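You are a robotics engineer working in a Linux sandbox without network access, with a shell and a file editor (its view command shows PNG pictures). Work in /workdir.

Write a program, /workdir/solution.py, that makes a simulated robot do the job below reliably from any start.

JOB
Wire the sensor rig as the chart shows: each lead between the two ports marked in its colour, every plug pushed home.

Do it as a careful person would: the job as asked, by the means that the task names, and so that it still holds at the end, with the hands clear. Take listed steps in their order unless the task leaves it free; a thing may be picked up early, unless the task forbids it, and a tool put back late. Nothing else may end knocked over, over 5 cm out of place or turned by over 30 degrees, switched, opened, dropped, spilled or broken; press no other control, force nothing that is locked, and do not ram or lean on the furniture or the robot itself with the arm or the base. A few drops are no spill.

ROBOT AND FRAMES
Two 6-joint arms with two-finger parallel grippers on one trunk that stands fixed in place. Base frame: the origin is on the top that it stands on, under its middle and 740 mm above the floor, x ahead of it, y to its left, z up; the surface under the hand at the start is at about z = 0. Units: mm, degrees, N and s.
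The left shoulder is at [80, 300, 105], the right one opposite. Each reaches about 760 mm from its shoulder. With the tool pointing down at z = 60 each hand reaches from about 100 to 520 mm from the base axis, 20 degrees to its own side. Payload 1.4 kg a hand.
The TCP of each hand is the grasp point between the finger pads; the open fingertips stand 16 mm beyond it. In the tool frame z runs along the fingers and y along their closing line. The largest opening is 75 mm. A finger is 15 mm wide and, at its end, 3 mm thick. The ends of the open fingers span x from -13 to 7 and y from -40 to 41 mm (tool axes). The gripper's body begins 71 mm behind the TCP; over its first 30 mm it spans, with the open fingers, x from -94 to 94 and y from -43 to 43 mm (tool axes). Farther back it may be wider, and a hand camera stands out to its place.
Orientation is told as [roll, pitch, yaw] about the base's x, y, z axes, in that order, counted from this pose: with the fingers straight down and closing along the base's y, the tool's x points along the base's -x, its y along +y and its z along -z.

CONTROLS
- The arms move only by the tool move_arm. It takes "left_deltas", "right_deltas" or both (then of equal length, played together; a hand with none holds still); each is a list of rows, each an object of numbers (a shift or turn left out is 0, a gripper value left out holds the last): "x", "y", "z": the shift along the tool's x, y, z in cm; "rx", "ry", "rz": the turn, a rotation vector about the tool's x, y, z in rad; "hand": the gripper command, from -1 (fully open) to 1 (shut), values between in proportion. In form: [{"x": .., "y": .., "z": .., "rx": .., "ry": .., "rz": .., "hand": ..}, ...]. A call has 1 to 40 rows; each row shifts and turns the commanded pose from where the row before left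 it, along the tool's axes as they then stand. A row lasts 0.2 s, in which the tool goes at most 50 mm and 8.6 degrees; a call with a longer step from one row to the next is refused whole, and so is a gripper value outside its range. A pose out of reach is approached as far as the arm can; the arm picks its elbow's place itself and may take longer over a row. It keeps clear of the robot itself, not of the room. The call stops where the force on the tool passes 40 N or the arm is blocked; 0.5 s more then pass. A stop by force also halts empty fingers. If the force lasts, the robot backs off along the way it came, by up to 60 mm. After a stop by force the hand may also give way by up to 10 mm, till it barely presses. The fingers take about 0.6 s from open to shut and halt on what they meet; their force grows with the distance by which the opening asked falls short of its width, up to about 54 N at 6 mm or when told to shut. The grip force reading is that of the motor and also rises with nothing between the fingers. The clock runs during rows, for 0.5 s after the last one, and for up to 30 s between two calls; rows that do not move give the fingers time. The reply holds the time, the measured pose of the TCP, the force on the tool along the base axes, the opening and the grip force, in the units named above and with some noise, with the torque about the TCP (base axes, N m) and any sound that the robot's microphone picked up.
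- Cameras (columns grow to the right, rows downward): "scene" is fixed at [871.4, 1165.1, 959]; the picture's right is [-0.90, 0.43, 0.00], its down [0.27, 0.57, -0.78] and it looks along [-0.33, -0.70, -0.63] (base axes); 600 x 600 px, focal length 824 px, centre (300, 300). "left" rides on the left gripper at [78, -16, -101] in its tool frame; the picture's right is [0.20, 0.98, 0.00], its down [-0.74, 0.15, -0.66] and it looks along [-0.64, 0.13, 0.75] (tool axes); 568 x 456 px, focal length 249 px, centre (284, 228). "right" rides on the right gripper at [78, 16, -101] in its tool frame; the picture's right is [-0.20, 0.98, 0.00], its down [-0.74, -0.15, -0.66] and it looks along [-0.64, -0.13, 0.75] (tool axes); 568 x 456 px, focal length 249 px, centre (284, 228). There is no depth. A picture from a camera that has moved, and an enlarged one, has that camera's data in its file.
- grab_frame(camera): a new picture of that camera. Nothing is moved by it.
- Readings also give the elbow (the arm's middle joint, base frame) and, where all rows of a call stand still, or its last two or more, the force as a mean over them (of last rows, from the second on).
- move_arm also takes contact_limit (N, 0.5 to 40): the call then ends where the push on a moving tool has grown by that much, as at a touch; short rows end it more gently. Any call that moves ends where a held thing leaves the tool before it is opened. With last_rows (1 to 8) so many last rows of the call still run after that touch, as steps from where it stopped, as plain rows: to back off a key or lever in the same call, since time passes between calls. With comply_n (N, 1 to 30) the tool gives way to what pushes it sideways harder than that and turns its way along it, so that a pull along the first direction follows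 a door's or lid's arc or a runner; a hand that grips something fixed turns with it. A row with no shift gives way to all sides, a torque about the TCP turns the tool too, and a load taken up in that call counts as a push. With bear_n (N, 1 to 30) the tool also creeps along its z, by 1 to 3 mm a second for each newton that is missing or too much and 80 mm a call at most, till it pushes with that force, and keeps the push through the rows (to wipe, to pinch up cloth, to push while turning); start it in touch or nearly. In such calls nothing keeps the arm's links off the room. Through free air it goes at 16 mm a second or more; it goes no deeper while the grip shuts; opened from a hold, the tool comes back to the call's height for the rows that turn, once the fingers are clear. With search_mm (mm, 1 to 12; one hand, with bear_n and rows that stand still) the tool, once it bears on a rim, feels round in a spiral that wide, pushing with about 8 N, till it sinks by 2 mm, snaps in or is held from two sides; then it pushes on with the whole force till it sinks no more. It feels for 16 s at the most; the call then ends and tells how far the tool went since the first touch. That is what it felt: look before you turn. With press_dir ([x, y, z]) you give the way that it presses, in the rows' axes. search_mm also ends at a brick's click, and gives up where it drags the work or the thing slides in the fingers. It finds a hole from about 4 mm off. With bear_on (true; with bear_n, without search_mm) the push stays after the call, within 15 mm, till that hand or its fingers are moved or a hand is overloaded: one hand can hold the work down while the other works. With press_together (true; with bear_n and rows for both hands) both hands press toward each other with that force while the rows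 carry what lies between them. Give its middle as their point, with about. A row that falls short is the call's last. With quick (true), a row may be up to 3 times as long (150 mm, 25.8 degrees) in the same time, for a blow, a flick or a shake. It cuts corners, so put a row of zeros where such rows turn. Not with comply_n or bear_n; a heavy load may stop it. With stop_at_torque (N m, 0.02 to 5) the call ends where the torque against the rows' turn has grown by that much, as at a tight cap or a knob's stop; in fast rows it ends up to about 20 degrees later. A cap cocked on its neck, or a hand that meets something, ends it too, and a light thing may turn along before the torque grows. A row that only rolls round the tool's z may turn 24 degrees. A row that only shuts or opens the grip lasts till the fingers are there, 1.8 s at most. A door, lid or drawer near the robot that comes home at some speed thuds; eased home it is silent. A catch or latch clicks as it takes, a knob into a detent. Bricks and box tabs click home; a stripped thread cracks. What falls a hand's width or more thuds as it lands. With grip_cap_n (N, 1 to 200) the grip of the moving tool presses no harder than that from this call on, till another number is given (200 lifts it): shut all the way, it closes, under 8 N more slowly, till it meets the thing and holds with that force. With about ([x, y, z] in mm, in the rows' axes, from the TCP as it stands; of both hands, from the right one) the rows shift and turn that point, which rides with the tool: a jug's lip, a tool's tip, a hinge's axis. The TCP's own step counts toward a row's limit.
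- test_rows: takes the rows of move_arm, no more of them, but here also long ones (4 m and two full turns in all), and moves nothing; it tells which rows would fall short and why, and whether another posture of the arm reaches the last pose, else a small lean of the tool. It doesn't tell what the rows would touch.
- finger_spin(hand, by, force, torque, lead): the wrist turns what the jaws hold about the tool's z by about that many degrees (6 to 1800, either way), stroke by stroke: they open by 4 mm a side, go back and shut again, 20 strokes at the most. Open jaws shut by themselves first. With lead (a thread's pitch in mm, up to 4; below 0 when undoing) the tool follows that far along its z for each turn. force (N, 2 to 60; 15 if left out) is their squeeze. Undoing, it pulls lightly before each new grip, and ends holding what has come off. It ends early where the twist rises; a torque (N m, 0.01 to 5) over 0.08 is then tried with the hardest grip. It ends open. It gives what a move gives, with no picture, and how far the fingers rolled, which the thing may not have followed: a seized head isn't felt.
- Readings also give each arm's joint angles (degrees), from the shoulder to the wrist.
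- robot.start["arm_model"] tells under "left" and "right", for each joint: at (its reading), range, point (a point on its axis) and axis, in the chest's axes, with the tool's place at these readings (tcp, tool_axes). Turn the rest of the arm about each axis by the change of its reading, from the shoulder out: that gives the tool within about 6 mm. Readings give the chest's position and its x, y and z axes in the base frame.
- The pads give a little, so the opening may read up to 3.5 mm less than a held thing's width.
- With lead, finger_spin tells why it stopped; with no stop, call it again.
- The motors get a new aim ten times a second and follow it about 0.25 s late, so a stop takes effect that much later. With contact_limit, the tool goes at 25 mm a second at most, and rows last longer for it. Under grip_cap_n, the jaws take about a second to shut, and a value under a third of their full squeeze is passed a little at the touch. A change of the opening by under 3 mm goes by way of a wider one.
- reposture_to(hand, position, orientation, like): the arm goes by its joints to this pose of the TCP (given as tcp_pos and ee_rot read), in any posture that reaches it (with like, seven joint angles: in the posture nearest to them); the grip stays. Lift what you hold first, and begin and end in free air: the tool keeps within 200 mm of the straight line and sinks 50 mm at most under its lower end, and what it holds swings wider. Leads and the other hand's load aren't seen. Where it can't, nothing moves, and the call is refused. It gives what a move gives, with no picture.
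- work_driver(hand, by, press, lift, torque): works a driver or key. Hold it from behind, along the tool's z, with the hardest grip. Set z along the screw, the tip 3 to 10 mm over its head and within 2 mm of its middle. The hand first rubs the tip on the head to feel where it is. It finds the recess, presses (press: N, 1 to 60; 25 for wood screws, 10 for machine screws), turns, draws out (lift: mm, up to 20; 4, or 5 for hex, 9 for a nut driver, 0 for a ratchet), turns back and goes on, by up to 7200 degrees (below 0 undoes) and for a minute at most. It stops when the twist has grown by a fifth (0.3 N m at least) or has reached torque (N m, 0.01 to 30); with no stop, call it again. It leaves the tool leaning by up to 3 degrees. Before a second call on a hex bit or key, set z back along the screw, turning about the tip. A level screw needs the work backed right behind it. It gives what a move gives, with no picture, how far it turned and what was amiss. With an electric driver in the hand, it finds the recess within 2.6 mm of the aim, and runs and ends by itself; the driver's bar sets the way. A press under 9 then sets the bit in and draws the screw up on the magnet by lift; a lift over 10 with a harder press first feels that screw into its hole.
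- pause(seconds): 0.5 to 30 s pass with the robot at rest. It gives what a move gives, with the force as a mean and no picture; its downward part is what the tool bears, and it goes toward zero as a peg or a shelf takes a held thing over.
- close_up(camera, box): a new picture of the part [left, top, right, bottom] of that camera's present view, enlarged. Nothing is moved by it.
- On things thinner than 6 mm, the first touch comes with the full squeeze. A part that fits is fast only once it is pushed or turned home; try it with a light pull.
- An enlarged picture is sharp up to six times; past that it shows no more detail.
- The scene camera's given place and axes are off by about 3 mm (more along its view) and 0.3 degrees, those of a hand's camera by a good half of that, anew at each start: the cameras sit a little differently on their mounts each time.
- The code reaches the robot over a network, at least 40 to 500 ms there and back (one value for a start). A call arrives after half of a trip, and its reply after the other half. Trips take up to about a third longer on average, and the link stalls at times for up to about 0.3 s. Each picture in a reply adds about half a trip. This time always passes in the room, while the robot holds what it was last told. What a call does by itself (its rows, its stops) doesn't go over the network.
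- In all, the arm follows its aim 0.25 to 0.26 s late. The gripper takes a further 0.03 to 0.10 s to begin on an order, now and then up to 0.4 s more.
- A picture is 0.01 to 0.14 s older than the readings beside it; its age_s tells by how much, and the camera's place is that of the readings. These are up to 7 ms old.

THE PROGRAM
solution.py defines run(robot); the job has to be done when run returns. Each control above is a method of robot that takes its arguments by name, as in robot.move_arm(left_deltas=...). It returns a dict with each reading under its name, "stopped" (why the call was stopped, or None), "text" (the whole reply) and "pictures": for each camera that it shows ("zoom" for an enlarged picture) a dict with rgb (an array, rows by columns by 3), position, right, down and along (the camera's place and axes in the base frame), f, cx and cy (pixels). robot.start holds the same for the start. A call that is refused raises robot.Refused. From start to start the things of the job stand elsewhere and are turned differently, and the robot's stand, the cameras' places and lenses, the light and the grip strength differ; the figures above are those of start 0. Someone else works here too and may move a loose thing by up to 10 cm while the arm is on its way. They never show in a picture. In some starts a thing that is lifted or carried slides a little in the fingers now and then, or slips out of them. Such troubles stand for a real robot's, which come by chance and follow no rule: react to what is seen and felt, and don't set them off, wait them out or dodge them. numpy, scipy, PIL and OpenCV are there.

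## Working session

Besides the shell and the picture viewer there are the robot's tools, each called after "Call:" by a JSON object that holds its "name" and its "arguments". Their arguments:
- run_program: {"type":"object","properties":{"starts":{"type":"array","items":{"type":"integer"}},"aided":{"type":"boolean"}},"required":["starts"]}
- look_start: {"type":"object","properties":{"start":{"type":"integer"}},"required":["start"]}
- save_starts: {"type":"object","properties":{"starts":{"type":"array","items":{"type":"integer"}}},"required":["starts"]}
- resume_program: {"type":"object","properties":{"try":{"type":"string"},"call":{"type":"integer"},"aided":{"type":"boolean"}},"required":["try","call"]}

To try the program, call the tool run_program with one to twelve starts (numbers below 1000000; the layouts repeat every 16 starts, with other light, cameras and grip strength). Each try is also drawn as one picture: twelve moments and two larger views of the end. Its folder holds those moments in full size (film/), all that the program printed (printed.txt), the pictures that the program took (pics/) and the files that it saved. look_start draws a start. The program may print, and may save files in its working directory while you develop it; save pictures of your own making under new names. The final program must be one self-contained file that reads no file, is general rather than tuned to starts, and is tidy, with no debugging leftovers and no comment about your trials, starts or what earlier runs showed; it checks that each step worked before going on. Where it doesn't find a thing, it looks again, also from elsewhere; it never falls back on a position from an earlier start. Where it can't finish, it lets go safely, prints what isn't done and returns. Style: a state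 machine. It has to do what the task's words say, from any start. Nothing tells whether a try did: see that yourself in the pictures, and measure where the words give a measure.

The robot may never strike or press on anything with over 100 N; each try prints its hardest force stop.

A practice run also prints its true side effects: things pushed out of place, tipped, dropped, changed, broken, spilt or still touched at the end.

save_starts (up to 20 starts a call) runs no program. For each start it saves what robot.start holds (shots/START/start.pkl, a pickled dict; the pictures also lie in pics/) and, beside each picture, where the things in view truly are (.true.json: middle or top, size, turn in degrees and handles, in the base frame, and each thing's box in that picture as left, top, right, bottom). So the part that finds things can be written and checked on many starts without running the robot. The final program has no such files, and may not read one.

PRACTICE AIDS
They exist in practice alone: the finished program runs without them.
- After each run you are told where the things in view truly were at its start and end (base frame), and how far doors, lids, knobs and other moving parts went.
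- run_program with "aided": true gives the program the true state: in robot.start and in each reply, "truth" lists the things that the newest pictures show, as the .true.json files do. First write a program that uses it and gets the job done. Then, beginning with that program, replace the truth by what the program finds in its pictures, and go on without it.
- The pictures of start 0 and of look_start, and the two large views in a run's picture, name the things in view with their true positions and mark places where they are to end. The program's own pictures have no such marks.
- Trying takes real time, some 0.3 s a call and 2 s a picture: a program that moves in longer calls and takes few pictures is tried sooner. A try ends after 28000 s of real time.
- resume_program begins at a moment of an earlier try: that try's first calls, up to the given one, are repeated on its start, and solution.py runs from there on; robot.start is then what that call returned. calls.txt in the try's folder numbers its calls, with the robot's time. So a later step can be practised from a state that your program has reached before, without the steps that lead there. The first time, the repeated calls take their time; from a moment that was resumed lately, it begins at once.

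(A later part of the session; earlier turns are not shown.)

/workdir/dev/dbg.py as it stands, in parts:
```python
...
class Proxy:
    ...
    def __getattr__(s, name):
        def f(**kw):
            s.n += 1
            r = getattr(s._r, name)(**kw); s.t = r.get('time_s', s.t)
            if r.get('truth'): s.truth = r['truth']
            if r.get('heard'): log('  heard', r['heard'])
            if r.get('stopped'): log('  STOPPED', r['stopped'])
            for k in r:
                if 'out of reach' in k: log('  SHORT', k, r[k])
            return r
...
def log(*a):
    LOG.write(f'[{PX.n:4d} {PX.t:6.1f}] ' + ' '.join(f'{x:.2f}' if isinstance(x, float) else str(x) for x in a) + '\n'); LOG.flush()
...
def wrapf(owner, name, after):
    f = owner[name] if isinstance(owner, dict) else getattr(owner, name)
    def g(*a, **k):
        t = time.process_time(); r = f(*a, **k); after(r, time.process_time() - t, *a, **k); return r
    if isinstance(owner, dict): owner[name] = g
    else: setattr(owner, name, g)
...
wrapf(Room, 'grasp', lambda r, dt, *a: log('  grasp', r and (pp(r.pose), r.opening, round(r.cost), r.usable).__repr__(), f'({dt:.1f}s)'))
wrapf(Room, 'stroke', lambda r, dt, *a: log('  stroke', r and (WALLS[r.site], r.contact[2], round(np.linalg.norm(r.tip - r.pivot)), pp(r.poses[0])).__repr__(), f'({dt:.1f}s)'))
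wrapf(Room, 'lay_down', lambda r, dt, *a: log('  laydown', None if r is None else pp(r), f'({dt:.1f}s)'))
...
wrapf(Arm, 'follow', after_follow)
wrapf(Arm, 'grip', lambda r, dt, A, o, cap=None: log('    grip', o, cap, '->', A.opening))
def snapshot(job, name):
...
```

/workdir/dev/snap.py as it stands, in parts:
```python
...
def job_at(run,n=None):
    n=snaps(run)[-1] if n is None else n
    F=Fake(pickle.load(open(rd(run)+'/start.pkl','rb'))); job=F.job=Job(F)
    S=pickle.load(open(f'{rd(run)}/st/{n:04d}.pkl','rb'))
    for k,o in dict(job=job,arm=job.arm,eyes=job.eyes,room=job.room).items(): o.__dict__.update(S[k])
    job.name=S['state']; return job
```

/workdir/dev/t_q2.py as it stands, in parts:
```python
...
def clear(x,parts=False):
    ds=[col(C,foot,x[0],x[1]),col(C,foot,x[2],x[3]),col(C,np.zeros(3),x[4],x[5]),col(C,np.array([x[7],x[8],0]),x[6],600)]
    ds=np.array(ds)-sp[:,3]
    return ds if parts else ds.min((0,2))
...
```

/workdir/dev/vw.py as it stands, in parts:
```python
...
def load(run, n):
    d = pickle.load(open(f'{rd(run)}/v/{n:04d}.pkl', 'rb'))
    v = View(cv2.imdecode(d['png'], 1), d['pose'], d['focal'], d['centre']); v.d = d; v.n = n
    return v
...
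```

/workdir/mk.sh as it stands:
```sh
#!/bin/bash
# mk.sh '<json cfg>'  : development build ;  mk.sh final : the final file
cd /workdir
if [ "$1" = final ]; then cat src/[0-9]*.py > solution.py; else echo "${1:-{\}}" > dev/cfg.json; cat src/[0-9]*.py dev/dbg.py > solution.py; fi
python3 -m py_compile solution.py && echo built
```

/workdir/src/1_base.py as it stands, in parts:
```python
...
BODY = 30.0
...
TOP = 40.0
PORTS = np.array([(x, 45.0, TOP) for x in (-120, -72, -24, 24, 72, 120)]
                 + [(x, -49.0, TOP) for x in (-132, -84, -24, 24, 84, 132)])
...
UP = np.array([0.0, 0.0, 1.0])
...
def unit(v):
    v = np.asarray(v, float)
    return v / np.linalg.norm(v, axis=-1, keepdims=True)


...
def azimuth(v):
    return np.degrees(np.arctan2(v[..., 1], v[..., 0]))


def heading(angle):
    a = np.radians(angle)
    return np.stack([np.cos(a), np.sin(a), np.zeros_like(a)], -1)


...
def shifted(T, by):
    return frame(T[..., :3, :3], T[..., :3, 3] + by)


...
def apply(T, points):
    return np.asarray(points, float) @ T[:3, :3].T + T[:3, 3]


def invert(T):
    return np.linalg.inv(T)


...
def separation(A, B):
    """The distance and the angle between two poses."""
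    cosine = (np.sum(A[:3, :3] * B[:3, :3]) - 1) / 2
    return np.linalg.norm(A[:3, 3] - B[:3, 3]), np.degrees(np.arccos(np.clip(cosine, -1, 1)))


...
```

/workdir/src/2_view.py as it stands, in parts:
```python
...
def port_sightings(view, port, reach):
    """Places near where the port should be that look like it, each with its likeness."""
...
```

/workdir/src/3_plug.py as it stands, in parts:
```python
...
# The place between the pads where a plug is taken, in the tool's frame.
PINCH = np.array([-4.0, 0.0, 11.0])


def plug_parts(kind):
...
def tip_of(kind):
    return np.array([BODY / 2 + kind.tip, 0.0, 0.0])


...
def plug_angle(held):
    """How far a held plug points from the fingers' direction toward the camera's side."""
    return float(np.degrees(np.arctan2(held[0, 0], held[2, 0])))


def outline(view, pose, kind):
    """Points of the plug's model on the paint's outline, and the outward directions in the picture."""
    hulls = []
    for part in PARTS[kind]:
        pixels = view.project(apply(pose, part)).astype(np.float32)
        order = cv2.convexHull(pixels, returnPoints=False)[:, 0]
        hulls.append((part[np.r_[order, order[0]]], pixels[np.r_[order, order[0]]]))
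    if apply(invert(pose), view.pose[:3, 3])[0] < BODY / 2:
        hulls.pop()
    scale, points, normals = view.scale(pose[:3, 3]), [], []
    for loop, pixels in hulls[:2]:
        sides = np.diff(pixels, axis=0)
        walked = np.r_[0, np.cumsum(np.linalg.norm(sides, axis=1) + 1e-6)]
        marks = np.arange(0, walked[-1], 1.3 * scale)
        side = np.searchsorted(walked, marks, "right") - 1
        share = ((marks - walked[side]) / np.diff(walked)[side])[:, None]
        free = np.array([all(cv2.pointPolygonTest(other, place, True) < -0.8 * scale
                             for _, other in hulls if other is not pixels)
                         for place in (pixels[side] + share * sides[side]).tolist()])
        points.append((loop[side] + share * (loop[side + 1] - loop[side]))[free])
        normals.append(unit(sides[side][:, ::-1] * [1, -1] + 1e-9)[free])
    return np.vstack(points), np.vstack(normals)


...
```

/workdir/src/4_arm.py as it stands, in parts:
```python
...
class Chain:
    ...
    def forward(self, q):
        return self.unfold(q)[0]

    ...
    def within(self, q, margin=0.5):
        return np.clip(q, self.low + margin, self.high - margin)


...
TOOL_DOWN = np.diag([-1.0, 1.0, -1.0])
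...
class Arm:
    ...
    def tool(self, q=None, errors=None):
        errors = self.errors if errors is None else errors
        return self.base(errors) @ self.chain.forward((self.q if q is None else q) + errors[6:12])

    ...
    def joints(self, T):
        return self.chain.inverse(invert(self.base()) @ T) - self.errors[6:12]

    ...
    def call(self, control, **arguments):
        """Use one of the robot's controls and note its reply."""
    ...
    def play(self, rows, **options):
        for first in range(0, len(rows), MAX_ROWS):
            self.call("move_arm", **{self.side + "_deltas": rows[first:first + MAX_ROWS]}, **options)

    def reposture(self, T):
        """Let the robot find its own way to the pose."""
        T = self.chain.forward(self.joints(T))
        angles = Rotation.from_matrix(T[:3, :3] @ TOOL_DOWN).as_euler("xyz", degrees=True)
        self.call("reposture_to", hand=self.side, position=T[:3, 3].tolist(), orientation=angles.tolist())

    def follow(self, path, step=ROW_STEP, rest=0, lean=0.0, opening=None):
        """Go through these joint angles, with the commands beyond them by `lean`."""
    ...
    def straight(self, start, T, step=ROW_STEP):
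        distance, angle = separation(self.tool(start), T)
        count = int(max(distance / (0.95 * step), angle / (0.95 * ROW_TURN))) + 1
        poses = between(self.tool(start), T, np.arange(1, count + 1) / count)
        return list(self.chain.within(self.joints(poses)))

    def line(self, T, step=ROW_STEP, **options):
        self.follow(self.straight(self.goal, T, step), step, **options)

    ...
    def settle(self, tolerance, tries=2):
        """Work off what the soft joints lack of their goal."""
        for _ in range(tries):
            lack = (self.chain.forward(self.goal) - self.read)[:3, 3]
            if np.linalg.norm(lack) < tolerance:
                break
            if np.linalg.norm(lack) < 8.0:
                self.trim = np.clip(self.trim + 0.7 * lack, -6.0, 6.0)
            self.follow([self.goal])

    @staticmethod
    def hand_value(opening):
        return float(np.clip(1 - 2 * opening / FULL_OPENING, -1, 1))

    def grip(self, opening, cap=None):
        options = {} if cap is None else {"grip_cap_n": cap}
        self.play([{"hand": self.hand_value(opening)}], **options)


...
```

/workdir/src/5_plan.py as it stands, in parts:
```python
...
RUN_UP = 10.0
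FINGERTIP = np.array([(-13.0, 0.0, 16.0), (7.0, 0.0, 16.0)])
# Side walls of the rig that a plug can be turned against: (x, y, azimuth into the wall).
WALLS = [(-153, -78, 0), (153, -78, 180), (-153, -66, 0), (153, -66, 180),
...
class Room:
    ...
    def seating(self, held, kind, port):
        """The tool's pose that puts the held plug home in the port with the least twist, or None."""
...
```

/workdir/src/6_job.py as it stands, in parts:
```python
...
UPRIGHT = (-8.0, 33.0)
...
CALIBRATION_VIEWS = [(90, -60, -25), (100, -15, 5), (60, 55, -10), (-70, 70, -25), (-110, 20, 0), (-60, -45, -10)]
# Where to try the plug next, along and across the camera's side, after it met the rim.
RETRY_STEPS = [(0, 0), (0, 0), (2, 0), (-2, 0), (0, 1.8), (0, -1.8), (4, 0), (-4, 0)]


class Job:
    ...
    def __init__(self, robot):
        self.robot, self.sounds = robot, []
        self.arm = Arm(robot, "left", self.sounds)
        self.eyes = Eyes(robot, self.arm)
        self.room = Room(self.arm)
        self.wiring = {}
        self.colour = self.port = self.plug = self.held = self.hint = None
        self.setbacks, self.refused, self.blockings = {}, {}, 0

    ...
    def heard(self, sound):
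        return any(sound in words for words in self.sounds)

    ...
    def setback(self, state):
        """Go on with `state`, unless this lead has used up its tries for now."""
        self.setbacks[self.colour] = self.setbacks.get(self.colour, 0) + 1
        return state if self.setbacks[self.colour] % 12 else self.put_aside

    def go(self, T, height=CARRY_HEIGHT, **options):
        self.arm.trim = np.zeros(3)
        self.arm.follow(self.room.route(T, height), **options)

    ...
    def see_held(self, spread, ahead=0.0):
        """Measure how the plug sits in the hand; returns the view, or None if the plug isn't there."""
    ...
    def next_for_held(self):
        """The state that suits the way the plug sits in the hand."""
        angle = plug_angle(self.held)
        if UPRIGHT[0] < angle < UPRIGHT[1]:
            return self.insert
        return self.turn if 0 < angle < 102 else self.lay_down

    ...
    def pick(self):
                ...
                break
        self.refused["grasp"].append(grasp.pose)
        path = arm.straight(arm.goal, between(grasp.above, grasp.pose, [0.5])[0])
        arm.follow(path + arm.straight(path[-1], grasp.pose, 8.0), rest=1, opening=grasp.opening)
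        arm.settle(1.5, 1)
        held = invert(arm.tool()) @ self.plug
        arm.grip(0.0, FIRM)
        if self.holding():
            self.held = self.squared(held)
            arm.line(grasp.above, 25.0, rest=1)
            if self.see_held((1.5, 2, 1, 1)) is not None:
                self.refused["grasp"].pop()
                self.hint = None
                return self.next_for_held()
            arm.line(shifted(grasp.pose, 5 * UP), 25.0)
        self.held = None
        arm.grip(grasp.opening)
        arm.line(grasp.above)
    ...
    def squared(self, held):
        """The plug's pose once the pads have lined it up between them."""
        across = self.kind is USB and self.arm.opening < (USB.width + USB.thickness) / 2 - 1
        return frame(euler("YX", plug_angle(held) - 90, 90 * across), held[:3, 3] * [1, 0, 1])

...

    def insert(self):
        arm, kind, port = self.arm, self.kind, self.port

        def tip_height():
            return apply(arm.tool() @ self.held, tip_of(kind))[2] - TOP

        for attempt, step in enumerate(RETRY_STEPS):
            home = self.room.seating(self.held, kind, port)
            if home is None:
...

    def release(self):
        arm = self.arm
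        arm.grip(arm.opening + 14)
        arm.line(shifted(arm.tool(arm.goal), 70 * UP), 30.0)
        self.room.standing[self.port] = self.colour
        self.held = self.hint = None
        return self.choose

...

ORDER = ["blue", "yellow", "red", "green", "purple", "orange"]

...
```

View /workdir/v/a.png

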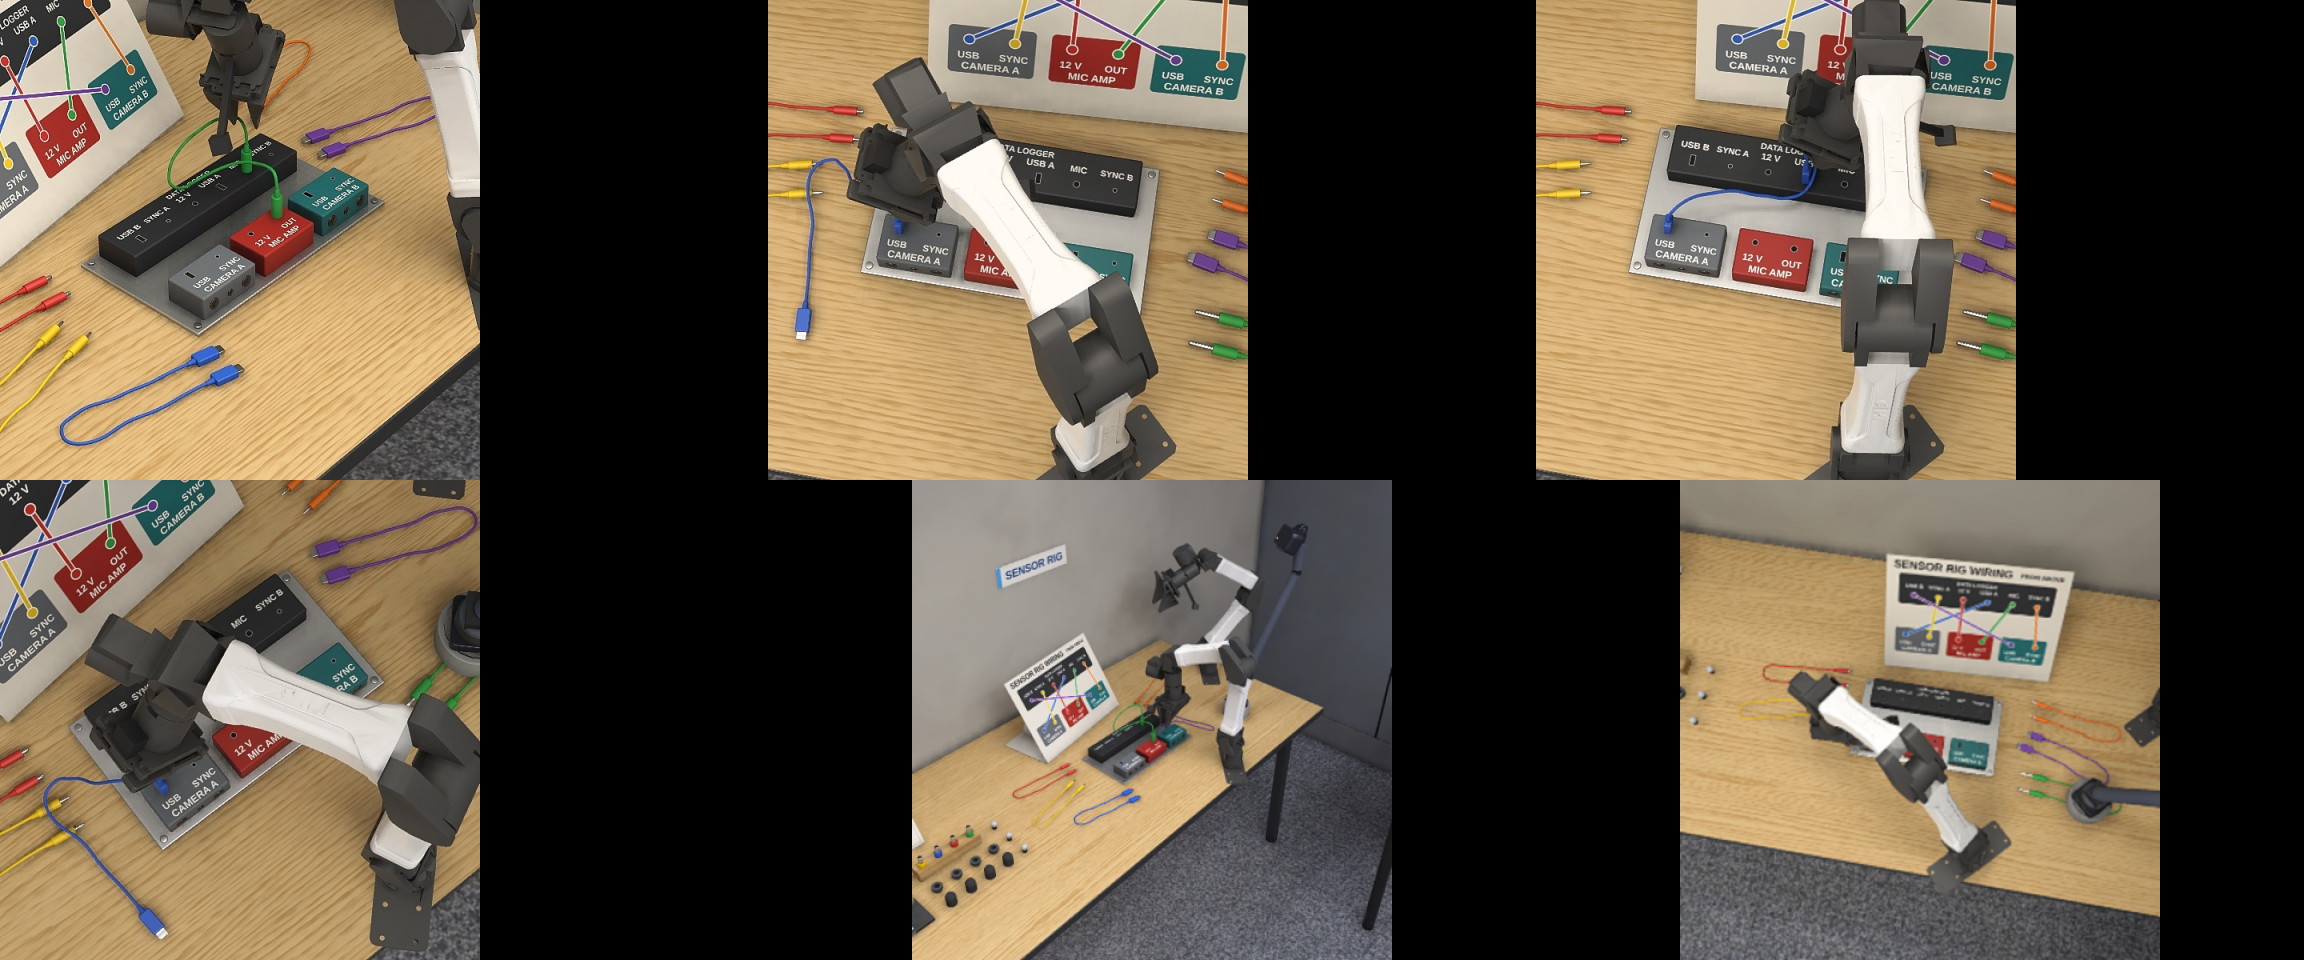

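```bash
cd /workdir; python3 - <<'EOF'
p='src/4_arm.py'; s=open(p).read()
s=s.replace('''    @staticmethod
    def hand_value(''','''    def seek(self, force, width):
        """Feel round for the hole under the held thing and push it in; True if that came to an end."""
        try:
            self.play([{"x": 0.0}], bear_n=force, search_mm=width, press_dir=(-self.tool()[2, :3]).tolist())
        except Blocked:
            return True
        return False

    def press(self, growth):
        """Push down until the force has grown by this much; the push ends with the stop."""
        try:
            self.play([dict(zip("xyz", (-0.4 * self.tool()[2, :3]).tolist()))] * 16, contact_limit=growth)
        except Blocked:
            return
        self.aim, self.goal = shifted(self.read, -50 * UP), self.q
        self.line(shifted(self.tool(), 30 * UP))
        self.reposture(self.tool())

    @staticmethod
    def hand_value(''')
s=s.replace('''        T = self.chain.forward(self.joints(T))
        angles = Rotation.from_matrix(T[:3, :3] @ TOOL_DOWN).as_euler("xyz", degrees=True)
        self.call("reposture_to", hand=self.side, position=T[:3, 3].tolist(), orientation=angles.tolist())
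''','''        q = self.chain.within(self.joints(T))
        T = self.chain.forward(q)
        angles = Rotation.from_matrix(T[:3, :3] @ TOOL_DOWN).as_euler("xyz", degrees=True)
        self.call("reposture_to", hand=self.side, position=T[:3, 3].tolist(), orientation=angles.tolist(),
                  like=np.insert(q, 2, 0.0).tolist())
''')
open(p,'w').write(s)

p='src/6_job.py'; s=open(p).read()
a=s.index('    def insert('); b=s.index('    def release(')
s=s[:a]+'''    def line_up(self):
        """Hold the plug upright over its port, and correct its place by what the hand camera sees."""
        arm, kind, port = self.arm, self.kind, self.port
        home = self.room.seating(self.held, kind, port)
        if home is None or self.misses >= len(APPROACHES) or self.misses and overhang(self.held) < 8:
            return self.setback(self.lay_down)
        hover = shifted(home, (kind.tip + 10) * UP)
        if separation(arm.tool(), hover)[0] < 40 + kind.tip and self.misses:
            arm.line(hover, 20.0, rest=1)
        else:
            self.go(hover, hover[2, 3] + 45, rest=1)
        view = self.see_held((5, 3, 2, 0.7), 16)
        if view is None:
            return self.lost
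        if not UPRIGHT[0] - 5 < plug_angle(self.held) < UPRIGHT[1] + 5:
            return self.setback(self.next_for_held())
        home = self.room.seating(self.held, kind, port)
        if home is None or overhang(self.held) < 2:
            return self.setback(self.lay_down)
        for place, likeness in port_sightings(view, port, 6.0)[:1]:
            sight, offset = unit(place - view.pose[:3, 3]), place - PORTS[port]
            home = shifted(home, (offset - sight * (offset @ sight)) * (likeness > 0.6))
        side, ahead = APPROACHES[self.misses]
        facing = azimuth(home[:3, 0])
        over = shifted(home, (kind.tip + 3) * UP + ahead * heading(facing))
        stops = [] if side is None else [shifted(over, out * heading(facing + side) + up * UP)
                                         for out, up in ((14, 6), (14, -1), (-7, -1))]
        path = [arm.goal]
        for stop in stops + [over]:
            path += arm.straight(path[-1], stop, 8.0)
        arm.follow(path[1:], 8.0)
        arm.settle(1.0)
        return self.push

    def push(self):
        """Feel the plug into the port and press until it snaps home."""
        arm = self.arm

        def inside():
            return apply(arm.tool() @ self.held, tip_of(self.kind))[2] < TOP - 4.5

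        self.sounds.clear()
        if not arm.seek(SEATING_FORCE, 5.0):
            arm.press(12.0 if inside() and not self.heard("snap") else 1.0)
        if inside() and not self.heard("snap"):
            arm.press(SEATING_FORCE + 4)
        if self.heard("snap") and not self.heard("pop"):
            return self.release
        self.misses += 1
        arm.line(shifted(arm.tool(), (self.kind.tip + 10) * UP), 15.0)
        return self.line_up

'''+s[b:]
s=s.replace("return self.insert","return self.line_up")
s=s.replace('''# Where to try the plug next, along and across the camera's side, after it met the rim.
RETRY_STEPS = [(0, 0), (0, 0), (2, 0), (-2, 0), (0, 1.8), (0, -1.8), (4, 0), (-4, 0)]
''','''# Each try at a port: the side from which the tip sweeps cables away first, and a shift toward the camera.
APPROACHES = [(None, 0.0), (90, 0.0), (-90, 3.0), (180, -3.0), (0, 0.0)]
SEATING_FORCE = 24.0
''')
s=s.replace("self.setbacks, self.refused, self.blockings = {}, {}, 0","self.setbacks, self.refused, self.blockings, self.misses = {}, {}, 0, 0")
s=s.replace("            self.held = self.squared(held)\n","            self.held, self.misses = self.squared(held), 0\n")
s=s.replace('ORDER = ["blue", "yellow", "red", "green", "purple", "orange"]','ORDER = ["red", "green", "yellow", "orange", "blue", "purple"]')
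open(p,'w').write(s)
p='src/3_plug.py'; s=open(p).read()
s=s.replace('''def outline(view''','''def overhang(held):
    """How far a held plug's body stands out beyond the fingertips."""
    return BODY / 2 - apply(invert(held), FINGERTIP)[:, 0].max()


def outline(view''')
s=s.replace("PINCH = np.array([-4.0, 0.0, 11.0])\n","PINCH = np.array([-4.0, 0.0, 11.0])\nFINGERTIP = np.array([(-13.0, 0.0, 16.0), (7.0, 0.0, 16.0)])\n")
open(p,'w').write(s)
p='src/5_plan.py'; s=open(p).read()
s=s.replace("FINGERTIP = np.array([(-13.0, 0.0, 16.0), (7.0, 0.0, 16.0)])\n","")
open(p,'w').write(s)
p='dev/dbg.py'; s=open(p).read()
s=s.replace("wrapf(Arm, 'grip',","""for nm in ('seek', 'press'): wrapf(Arm, nm, lambda r, dt, A, *a, nm=nm: log('    ' + nm, a, r, 'tip', apply(A.tool() @ JOB.held, tip_of(JOB.kind)) - PORTS[JOB.port]))
wrapf(Arm, 'grip',""")
s=s.replace("log('  STOPPED', r['stopped'])","log('  STOPPED', r['stopped'].split('; the commanded')[0].replace('stopped in ', '').replace(' (left hand)', ''))")
s=s.replace("np.float64","float").replace("r.contact[2],","float(r.contact[2]),")
open(p,'w').write(s)
EOF
cd dev; cat > t_a.py <<'EOF'
from snap import *
j=job_at('26_1',148); j.arm.stand=shifted(j.arm.stand,4*UP); j.misses=0
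v=load('26_1',150); j.see_held=lambda *a:v
for m in range(6):
    j.misses=m; j.held[2,3]=17; print(m,overhang(j.held),j.line_up().__name__)
EOF
python3 t_a.py; cd ..; ./mk.sh '{"time":420}'
```

```text
0 12.117527768003095 push
1 12.117527768003095 push
2 12.117527768003095 push
3 12.117527768003095 push
4 12.117527768003095 push
5 12.117527768003095 lay_down
built
```

Call:
{"name": "run_program", "arguments": {"starts": [0,1,2,5], "aided": true}}

```text
start 0: the program ran to its end; ended at 440 s after 232 calls; force stops 0; side effects: orange lead b is still touched; picture: runs/029_start0/film.png
truly, at the start (base frame, mm): blue lead middle [433.0, 585.0, 3.0]; blue plug middle [380.0, 481.0, 5.0], turned -18.0 degrees; blue plug middle [418.0, 469.0, 5.0], turned -18.0 degrees; yellow lead middle [617.0, 454.0, 3.0]; yellow plug middle [531.0, 371.0, 6.0], turned -37.0 degrees; yellow plug middle [563.0, 347.0, 6.0], turned -37.0 degrees; red lead middle [678.0, 392.0, 3.0]; red plug middle [584.0, 321.0, 6.0], turned -43.0 degrees; red plug middle [613.0, 294.0, 6.0], turned -43.0 degrees; green lead middle [10.0, 70.0, 3.0]; green plug middle [90.0, 171.0, 7.0], turned -47.0 degrees; green plug middle [117.0, 141.0, 7.0], turned -47.0 degrees; purple lead middle [98.0, -18.0, 3.0]; purple plug middle [206.0, 29.0, 5.0], turned -76.0 degrees; purple plug middle [215.0, -10.0, 5.0], turned -76.0 degrees; orange lead middle [145.0, -150.0, 3.0]
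truly, at the end (base frame, mm): blue lead middle [433.0, 585.0, 3.0]; blue plug middle [380.0, 481.0, 5.0], turned -18.0 degrees; blue plug middle [418.0, 469.0, 5.0], turned -18.0 degrees; yellow lead middle [471.0, 303.0, 116.0]; yellow plug middle [397.0, 287.0, 53.0], turned -37.0 degrees; yellow plug middle [455.0, 212.0, 53.0], turned 6.0 degrees; red lead middle [302.0, 117.0, 47.0]; red plug middle [421.0, 177.0, 57.0], turned -33.0 degrees; red plug middle [219.0, -38.0, 8.0], turned 147.0 degrees; green lead middle [388.0, 130.0, 78.0]; green plug middle [353.0, 110.0, 45.0], turned -3.0 degrees; green plug middle [321.0, 211.0, 45.0], turned -23.0 degrees; purple lead middle [98.0, -18.0, 3.0]; purple plug middle [206.0, 29.0, 5.0], turned -76.0 degrees; purple plug middle [215.0, -9.0, 5.0], turned -76.0 degrees; orange lead middle [167.0, 14.0, 70.0]
plugs 6 setbacks {'red': 2, 'yellow': 2} sim 439s real 947s cpu 44s

start 1: the program ran to its end; ended at 435 s after 256 calls; force stops 0; side effects: green lead a is still touched; green lead is still touched; picture: runs/029_start1/film.png
truly, at the start (base frame, mm): blue lead middle [522.0, 567.0, 3.0]; blue plug middle [433.0, 490.0, 5.0], turned -39.0 degrees; blue plug middle [464.0, 465.0, 5.0], turned -39.0 degrees; yellow lead middle [633.0, 482.0, 3.0]; yellow plug middle [554.0, 392.0, 6.0], turned -32.0 degrees; yellow plug middle [588.0, 371.0, 6.0], turned -32.0 degrees; red lead middle [680.0, 386.0, 3.0]; red plug middle [590.0, 310.0, 6.0], turned -40.0 degrees; red plug middle [620.0, 284.0, 6.0], turned -40.0 degrees; green lead middle [9.0, -6.0, 3.0]; green plug middle [93.0, 91.0, 7.0], turned -50.0 degrees; green plug middle [119.0, 60.0, 7.0], turned -50.0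 degrees; purple lead middle [89.0, -43.0, 3.0]; purple plug middle [186.0, 32.0, 5.0], turned -57.0 degrees; purple plug middle [195.0, -8.0, 5.0], turned -55.0 degrees; orange lead middle [145.0, -126.0, 3.0]
truly, at the end (base frame, mm): blue lead middle [522.0, 567.0, 3.0]; blue plug middle [433.0, 490.0, 5.0], turned -39.0 degrees; blue plug middle [465.0, 465.0, 5.0], turned -39.0 degrees; yellow lead middle [635.0, 481.0, 3.0]; yellow plug middle [554.0, 392.0, 6.0], turned -36.0 degrees; yellow plug middle [588.0, 371.0, 6.0], turned -31.0 degrees; red lead middle [375.0, 295.0, 55.0]; red plug middle [422.0, 179.0, 56.0], turned -55.0 degrees; red plug middle [307.0, 350.0, 9.0], turned -168.0 degrees; green lead middle [257.0, 42.0, 112.0]; green plug middle [183.0, 116.0, 59.0], turned 16.0 degrees; green plug middle [353.0, 110.0, 45.0], turned -12.0 degrees; purple lead middle [89.0, -43.0, 3.0]; purple plug middle [186.0, 32.0, 5.0], turned -58.0 degrees; purple plug middle [195.0, -8.0, 5.0], turned -55.0 degrees; orange lead middle [145.0, -126.0, 3.0]
plugs 2 setbacks {'red': 12, 'green': 1} sim 434s real 858s cpu 51s

start 2: the program ran to its end; ended at 437 s after 234 calls; force stops 0; side effects: yellow lead a is still touched; picture: runs/029_start2/film.png
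truly, at the start (base frame, mm): blue lead middle [447.0, 497.0, 3.0]; blue plug middle [351.0, 429.0, 5.0], turned -45.0 degrees; blue plug middle [379.0, 401.0, 5.0], turned -45.0 degrees; yellow lead middle [610.0, 438.0, 3.0]; yellow plug middle [525.0, 354.0, 6.0], turned -36.0 degrees; yellow plug middle [557.0, 330.0, 6.0], turned -36.0 degrees; red lead middle [684.0, 408.0, 3.0]; red plug middle [610.0, 316.0, 6.0], turned -29.0 degrees; red plug middle [644.0, 296.0, 6.0], turned -29.0 degrees; green lead middle [11.0, 127.0, 3.0]; green plug middle [119.0, 195.0, 7.0], turned -67.0 degrees; green plug middle [135.0, 158.0, 7.0], turned -67.0 degrees; purple lead middle [111.0, -49.0, 3.0]; purple plug middle [197.0, 32.0, 5.0], turned -56.0 degrees; purple plug middle [219.0, -1.0, 5.0], turned -56.0 degrees; orange lead middle [190.0, -115.0, 3.0]
truly, at the end (base frame, mm): blue lead middle [444.0, 502.0, 3.0]; blue plug middle [351.0, 429.0, 5.0], turned -45.0 degrees; blue plug middle [384.0, 402.0, 5.0], turned -43.0 degrees; yellow lead middle [608.0, 438.0, 11.0]; yellow plug middle [522.0, 355.0, 39.0], turned -36.0 degrees; yellow plug middle [557.0, 330.0, 6.0], turned -36.0 degrees; red lead middle [431.0, 298.0, 44.0]; red plug middle [422.0, 179.0, 56.0], turned -37.0 degrees; red plug middle [336.0, 381.0, 8.0], turned 113.0 degrees; green lead middle [390.0, 134.0, 81.0]; green plug middle [353.0, 110.0, 56.0], turned 24.0 degrees; green plug middle [321.0, 211.0, 45.0], turned -20.0 degrees; purple lead middle [111.0, -49.0, 3.0]; purple plug middle [197.0, 32.0, 5.0], turned -56.0 degrees; purple plug middle [219.0, -1.0, 5.0], turned -56.0 degrees; orange lead middle [190.0, -115.0, 3.0]
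plugs 3 setbacks {'red': 13} sim 436s real 854s cpu 43s

start 5: the program ran to its end; ended at 430 s after 267 calls; force stops 0; side effects: green lead a is still touched; picture: runs/029_start5/film.png
truly, at the start (base frame, mm): blue lead middle [518.0, 460.0, 3.0]; blue plug middle [416.0, 402.0, 5.0], turned -51.0 degrees; blue plug middle [442.0, 371.0, 5.0], turned -51.0 degrees; yellow lead middle [579.0, 368.0, 3.0]; yellow plug middle [473.0, 312.0, 6.0], turned -53.0 degrees; yellow plug middle [497.0, 280.0, 6.0], turned -53.0 degrees; red lead middle [634.0, 315.0, 3.0]; red plug middle [531.0, 257.0, 6.0], turned -51.0 degrees; green lead middle [-22.0, -8.0, 3.0]; green plug middle [33.0, 108.0, 7.0], turned -34.0 degrees; green plug middle [66.0, 85.0, 7.0], turned -34.0 degrees; purple lead middle [85.0, -138.0, 3.0]; purple plug middle [181.0, -70.0, 5.0], turned -64.0 degrees; purple plug middle [198.0, -106.0, 5.0], turned -64.0 degrees; orange lead middle [165.0, -280.0, 3.0]; orange plug middle [220.0, -173.0, 6.0], turned -37.0 degrees
truly, at the end (base frame, mm): blue lead middle [518.0, 460.0, 3.0]; blue plug middle [416.0, 402.0, 5.0], turned -51.0 degrees; blue plug middle [442.0, 371.0, 5.0], turned -51.0 degrees; yellow lead middle [579.0, 368.0, 3.0]; yellow plug middle [473.0, 312.0, 6.0], turned -54.0 degrees; yellow plug middle [497.0, 280.0, 6.0], turned -52.0 degrees; red lead middle [323.0, 232.0, 64.0]; red plug middle [351.0, 108.0, 56.0], turned -37.0 degrees; red plug middle [292.0, 333.0, 10.0], turned -92.0 degrees; green lead middle [201.0, -23.0, 43.0]; green plug middle [53.0, 68.0, 39.0], turned 55.0 degrees; green plug middle [283.0, 40.0, 45.0], turned -3.0 degrees; purple lead middle [108.0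, -180.0, 3.0]; purple plug middle [186.0, -94.0, 5.0], turned -47.0 degrees; purple plug middle [199.0, -109.0, 5.0], turned -48.0 degrees; orange lead middle [165.0, -280.0, 3.0]
plugs 2 setbacks {'red': 13, 'green': 7} sim 430s real 914s cpu 47s
```

```bash
cd /workdir; ls; wc -l src/*.py dev/dbg.py; cat src/1_base.py
```

```text
__pycache__
b.sh
dev
kin.py
mk.sh
mont.py
pics
runs
shots
solution.py
src
start0
v
  150 src/1_base.py
  230 src/2_view.py
  287 src/3_plug.py
  276 src/4_arm.py
  194 src/5_plan.py
  436 src/6_job.py
  101 dev/dbg.py
 1674 total
"""Wire the sensor rig as its chart shows.

The left arm does the work; the right one is parked out of its way.  The arm first
finds the rig and calibrates itself on the rig's ports.  It then takes each plug
from the table, turns it upright in a light grip against a side wall of the rig,
lines it up over its port and pushes until it snaps home.

Lengths are in mm, angles in degrees, forces in N.  Unless said otherwise, places
are in the rig's frame: origin on the table under the rig's middle, x along the
rows of ports, y toward the data logger, z up.
"""
from collections import namedtuple
from functools import cached_property
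from itertools import product

import cv2
import numpy as np
from scipy.optimize import least_squares
from scipy.spatial.transform import Rotation

# ------------------------------------------------------------------ the parts

# A kind of plug: the body's width and thickness, the length of the metal tip,
# and the size of the white rim round the port that takes it.
Kind = namedtuple("Kind", "width thickness tip rim")
USB = Kind(17.0, 10.0, 9.0, (6.5, 14.0))
SYNC = Kind(11.0, 11.0, 14.0, (5.4, 5.4))
POWER = Kind(12.0, 12.0, 10.0, (7.4, 7.4))
JACK = Kind(14.0, 14.0, 30.0, (8.3, 8.3))
BODY = 30.0
SLEEVE = 10.0

TOP = 40.0
PORTS = np.array([(x, 45.0, TOP) for x in (-120, -72, -24, 24, 72, 120)]
                 + [(x, -49.0, TOP) for x in (-132, -84, -24, 24, 84, 132)])
PORT_KINDS = [USB, SYNC, POWER, USB, JACK, SYNC, USB, SYNC, POWER, JACK, USB, SYNC]

# The rig's blocks as (lowest corner, highest corner).
LOGGER = np.array([(-149, 25, 0), (149, 89, TOP)])
CAMERA_A = np.array([(-153, -91, 0), (-63, -33, TOP)])
AMPLIFIER = np.array([(-45, -91, 0), (45, -33, TOP)])
CAMERA_B = np.array([(63, -91, 0), (153, -33, TOP)])
PLATE = np.array([(-175, -100, 0), (175, 100, 8.0)])
BLOCKS = (LOGGER, CAMERA_A, AMPLIFIER, CAMERA_B, PLATE)

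# The chart is a view of the rig from above, drawn on a sheet that leans back.
CHART_PORTS = PORTS * [1.2, 1.2, 0.0]
CHART_LEAN = 60.0
CHART_HALF = np.array([212.0, 156.0])
CHART_GUESS = np.array([0.0, 260.0, 0.0, 0.0, 0.0])

# Each paint as (hue, tolerance of the hue, least saturation).
PAINTS = {"red": (5, 11, 0.60), "orange": (23, 6.5, 0.70), "yellow": (47, 7, 0.66),
          "green": (122, 30, 0.38), "blue": (223, 18, 0.42), "purple": (273, 22, 0.36),
          "teal": (182, 18, 0.40)}
LEAD_COLOURS = ("red", "orange", "yellow", "green", "blue", "purple")
# In a map of a paint, the value of pixels that tell nothing either way.
UNSURE = 0.5
WOOD = np.array([1.0, 0.82, 0.545])

UP = np.array([0.0, 0.0, 1.0])


# ------------------------------------------------------------------- geometry

def unit(v):
    v = np.asarray(v, float)
    return v / np.linalg.norm(v, axis=-1, keepdims=True)


def wrap(angle):
    return (angle + 180.0) % 360.0 - 180.0


def azimuth(v):
    return np.degrees(np.arctan2(v[..., 1], v[..., 0]))


def heading(angle):
    a = np.radians(angle)
    return np.stack([np.cos(a), np.sin(a), np.zeros_like(a)], -1)


def euler(order, *angles):
    angles = np.stack(np.broadcast_arrays(*angles), -1).astype(float)
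    turns = Rotation.from_euler(order, angles.reshape(-1, len(order)), degrees=True)
    return turns.as_matrix().reshape(angles.shape[:-1] + (3, 3))


def turn_vector(R):
    return Rotation.from_matrix(R).as_rotvec()


def frame(R=np.eye(3), p=(0.0, 0.0, 0.0)):
    """The 4 x 4 pose (or a stack of them) with these axes and this origin."""
    R, p = np.asarray(R, float), np.asarray(p, float)
    T = np.zeros(np.broadcast_shapes(R.shape[:-2], p.shape[:-1]) + (4, 4))
    T[..., :3, :3], T[..., :3, 3], T[..., 3, 3] = R, p, 1.0
    return T


def nudge(x):
    """The pose for a shift x[:3] and a rotation vector x[3:]."""
    return frame(Rotation.from_rotvec(x[3:6], degrees=True).as_matrix(), x[:3])


def shifted(T, by):
    return frame(T[..., :3, :3], T[..., :3, 3] + by)


def placed(R, point, target):
    """The pose with axes R that brings its own `point` to `target`."""
    return frame(R, target - R @ np.asarray(point, float))


def apply(T, points):
    return np.asarray(points, float) @ T[:3, :3].T + T[:3, 3]


def invert(T):
    return np.linalg.inv(T)


def between(A, B, shares):
    """Poses on the straight way from A to B."""
    spin = turn_vector(A[:3, :3].T @ B[:3, :3])
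    R = A[:3, :3] @ Rotation.from_rotvec(np.outer(shares, spin)).as_matrix()
    return frame(R, A[:3, 3] + np.outer(shares, B[:3, 3] - A[:3, 3]))


def separation(A, B):
    """The distance and the angle between two poses."""
    cosine = (np.sum(A[:3, :3] * B[:3, :3]) - 1) / 2
    return np.linalg.norm(A[:3, 3] - B[:3, 3]), np.degrees(np.arccos(np.clip(cosine, -1, 1)))


def tool_axes(facing, tilt, roll=0.0):
    """Fingers down, the camera's side toward the azimuth `facing` and lifted by `tilt`."""
    return euler("ZXY", facing, roll, -np.asarray(tilt, float)) @ np.diag([1.0, -1.0, -1.0])


def box_distance(points, box):
    beyond = np.maximum(box[0] - points, points - box[1])
    return np.linalg.norm(np.maximum(beyond, 0), axis=-1) + np.minimum(beyond.max(-1), 0)


def corners(box):
    return np.array(list(product(*box.T)))
```

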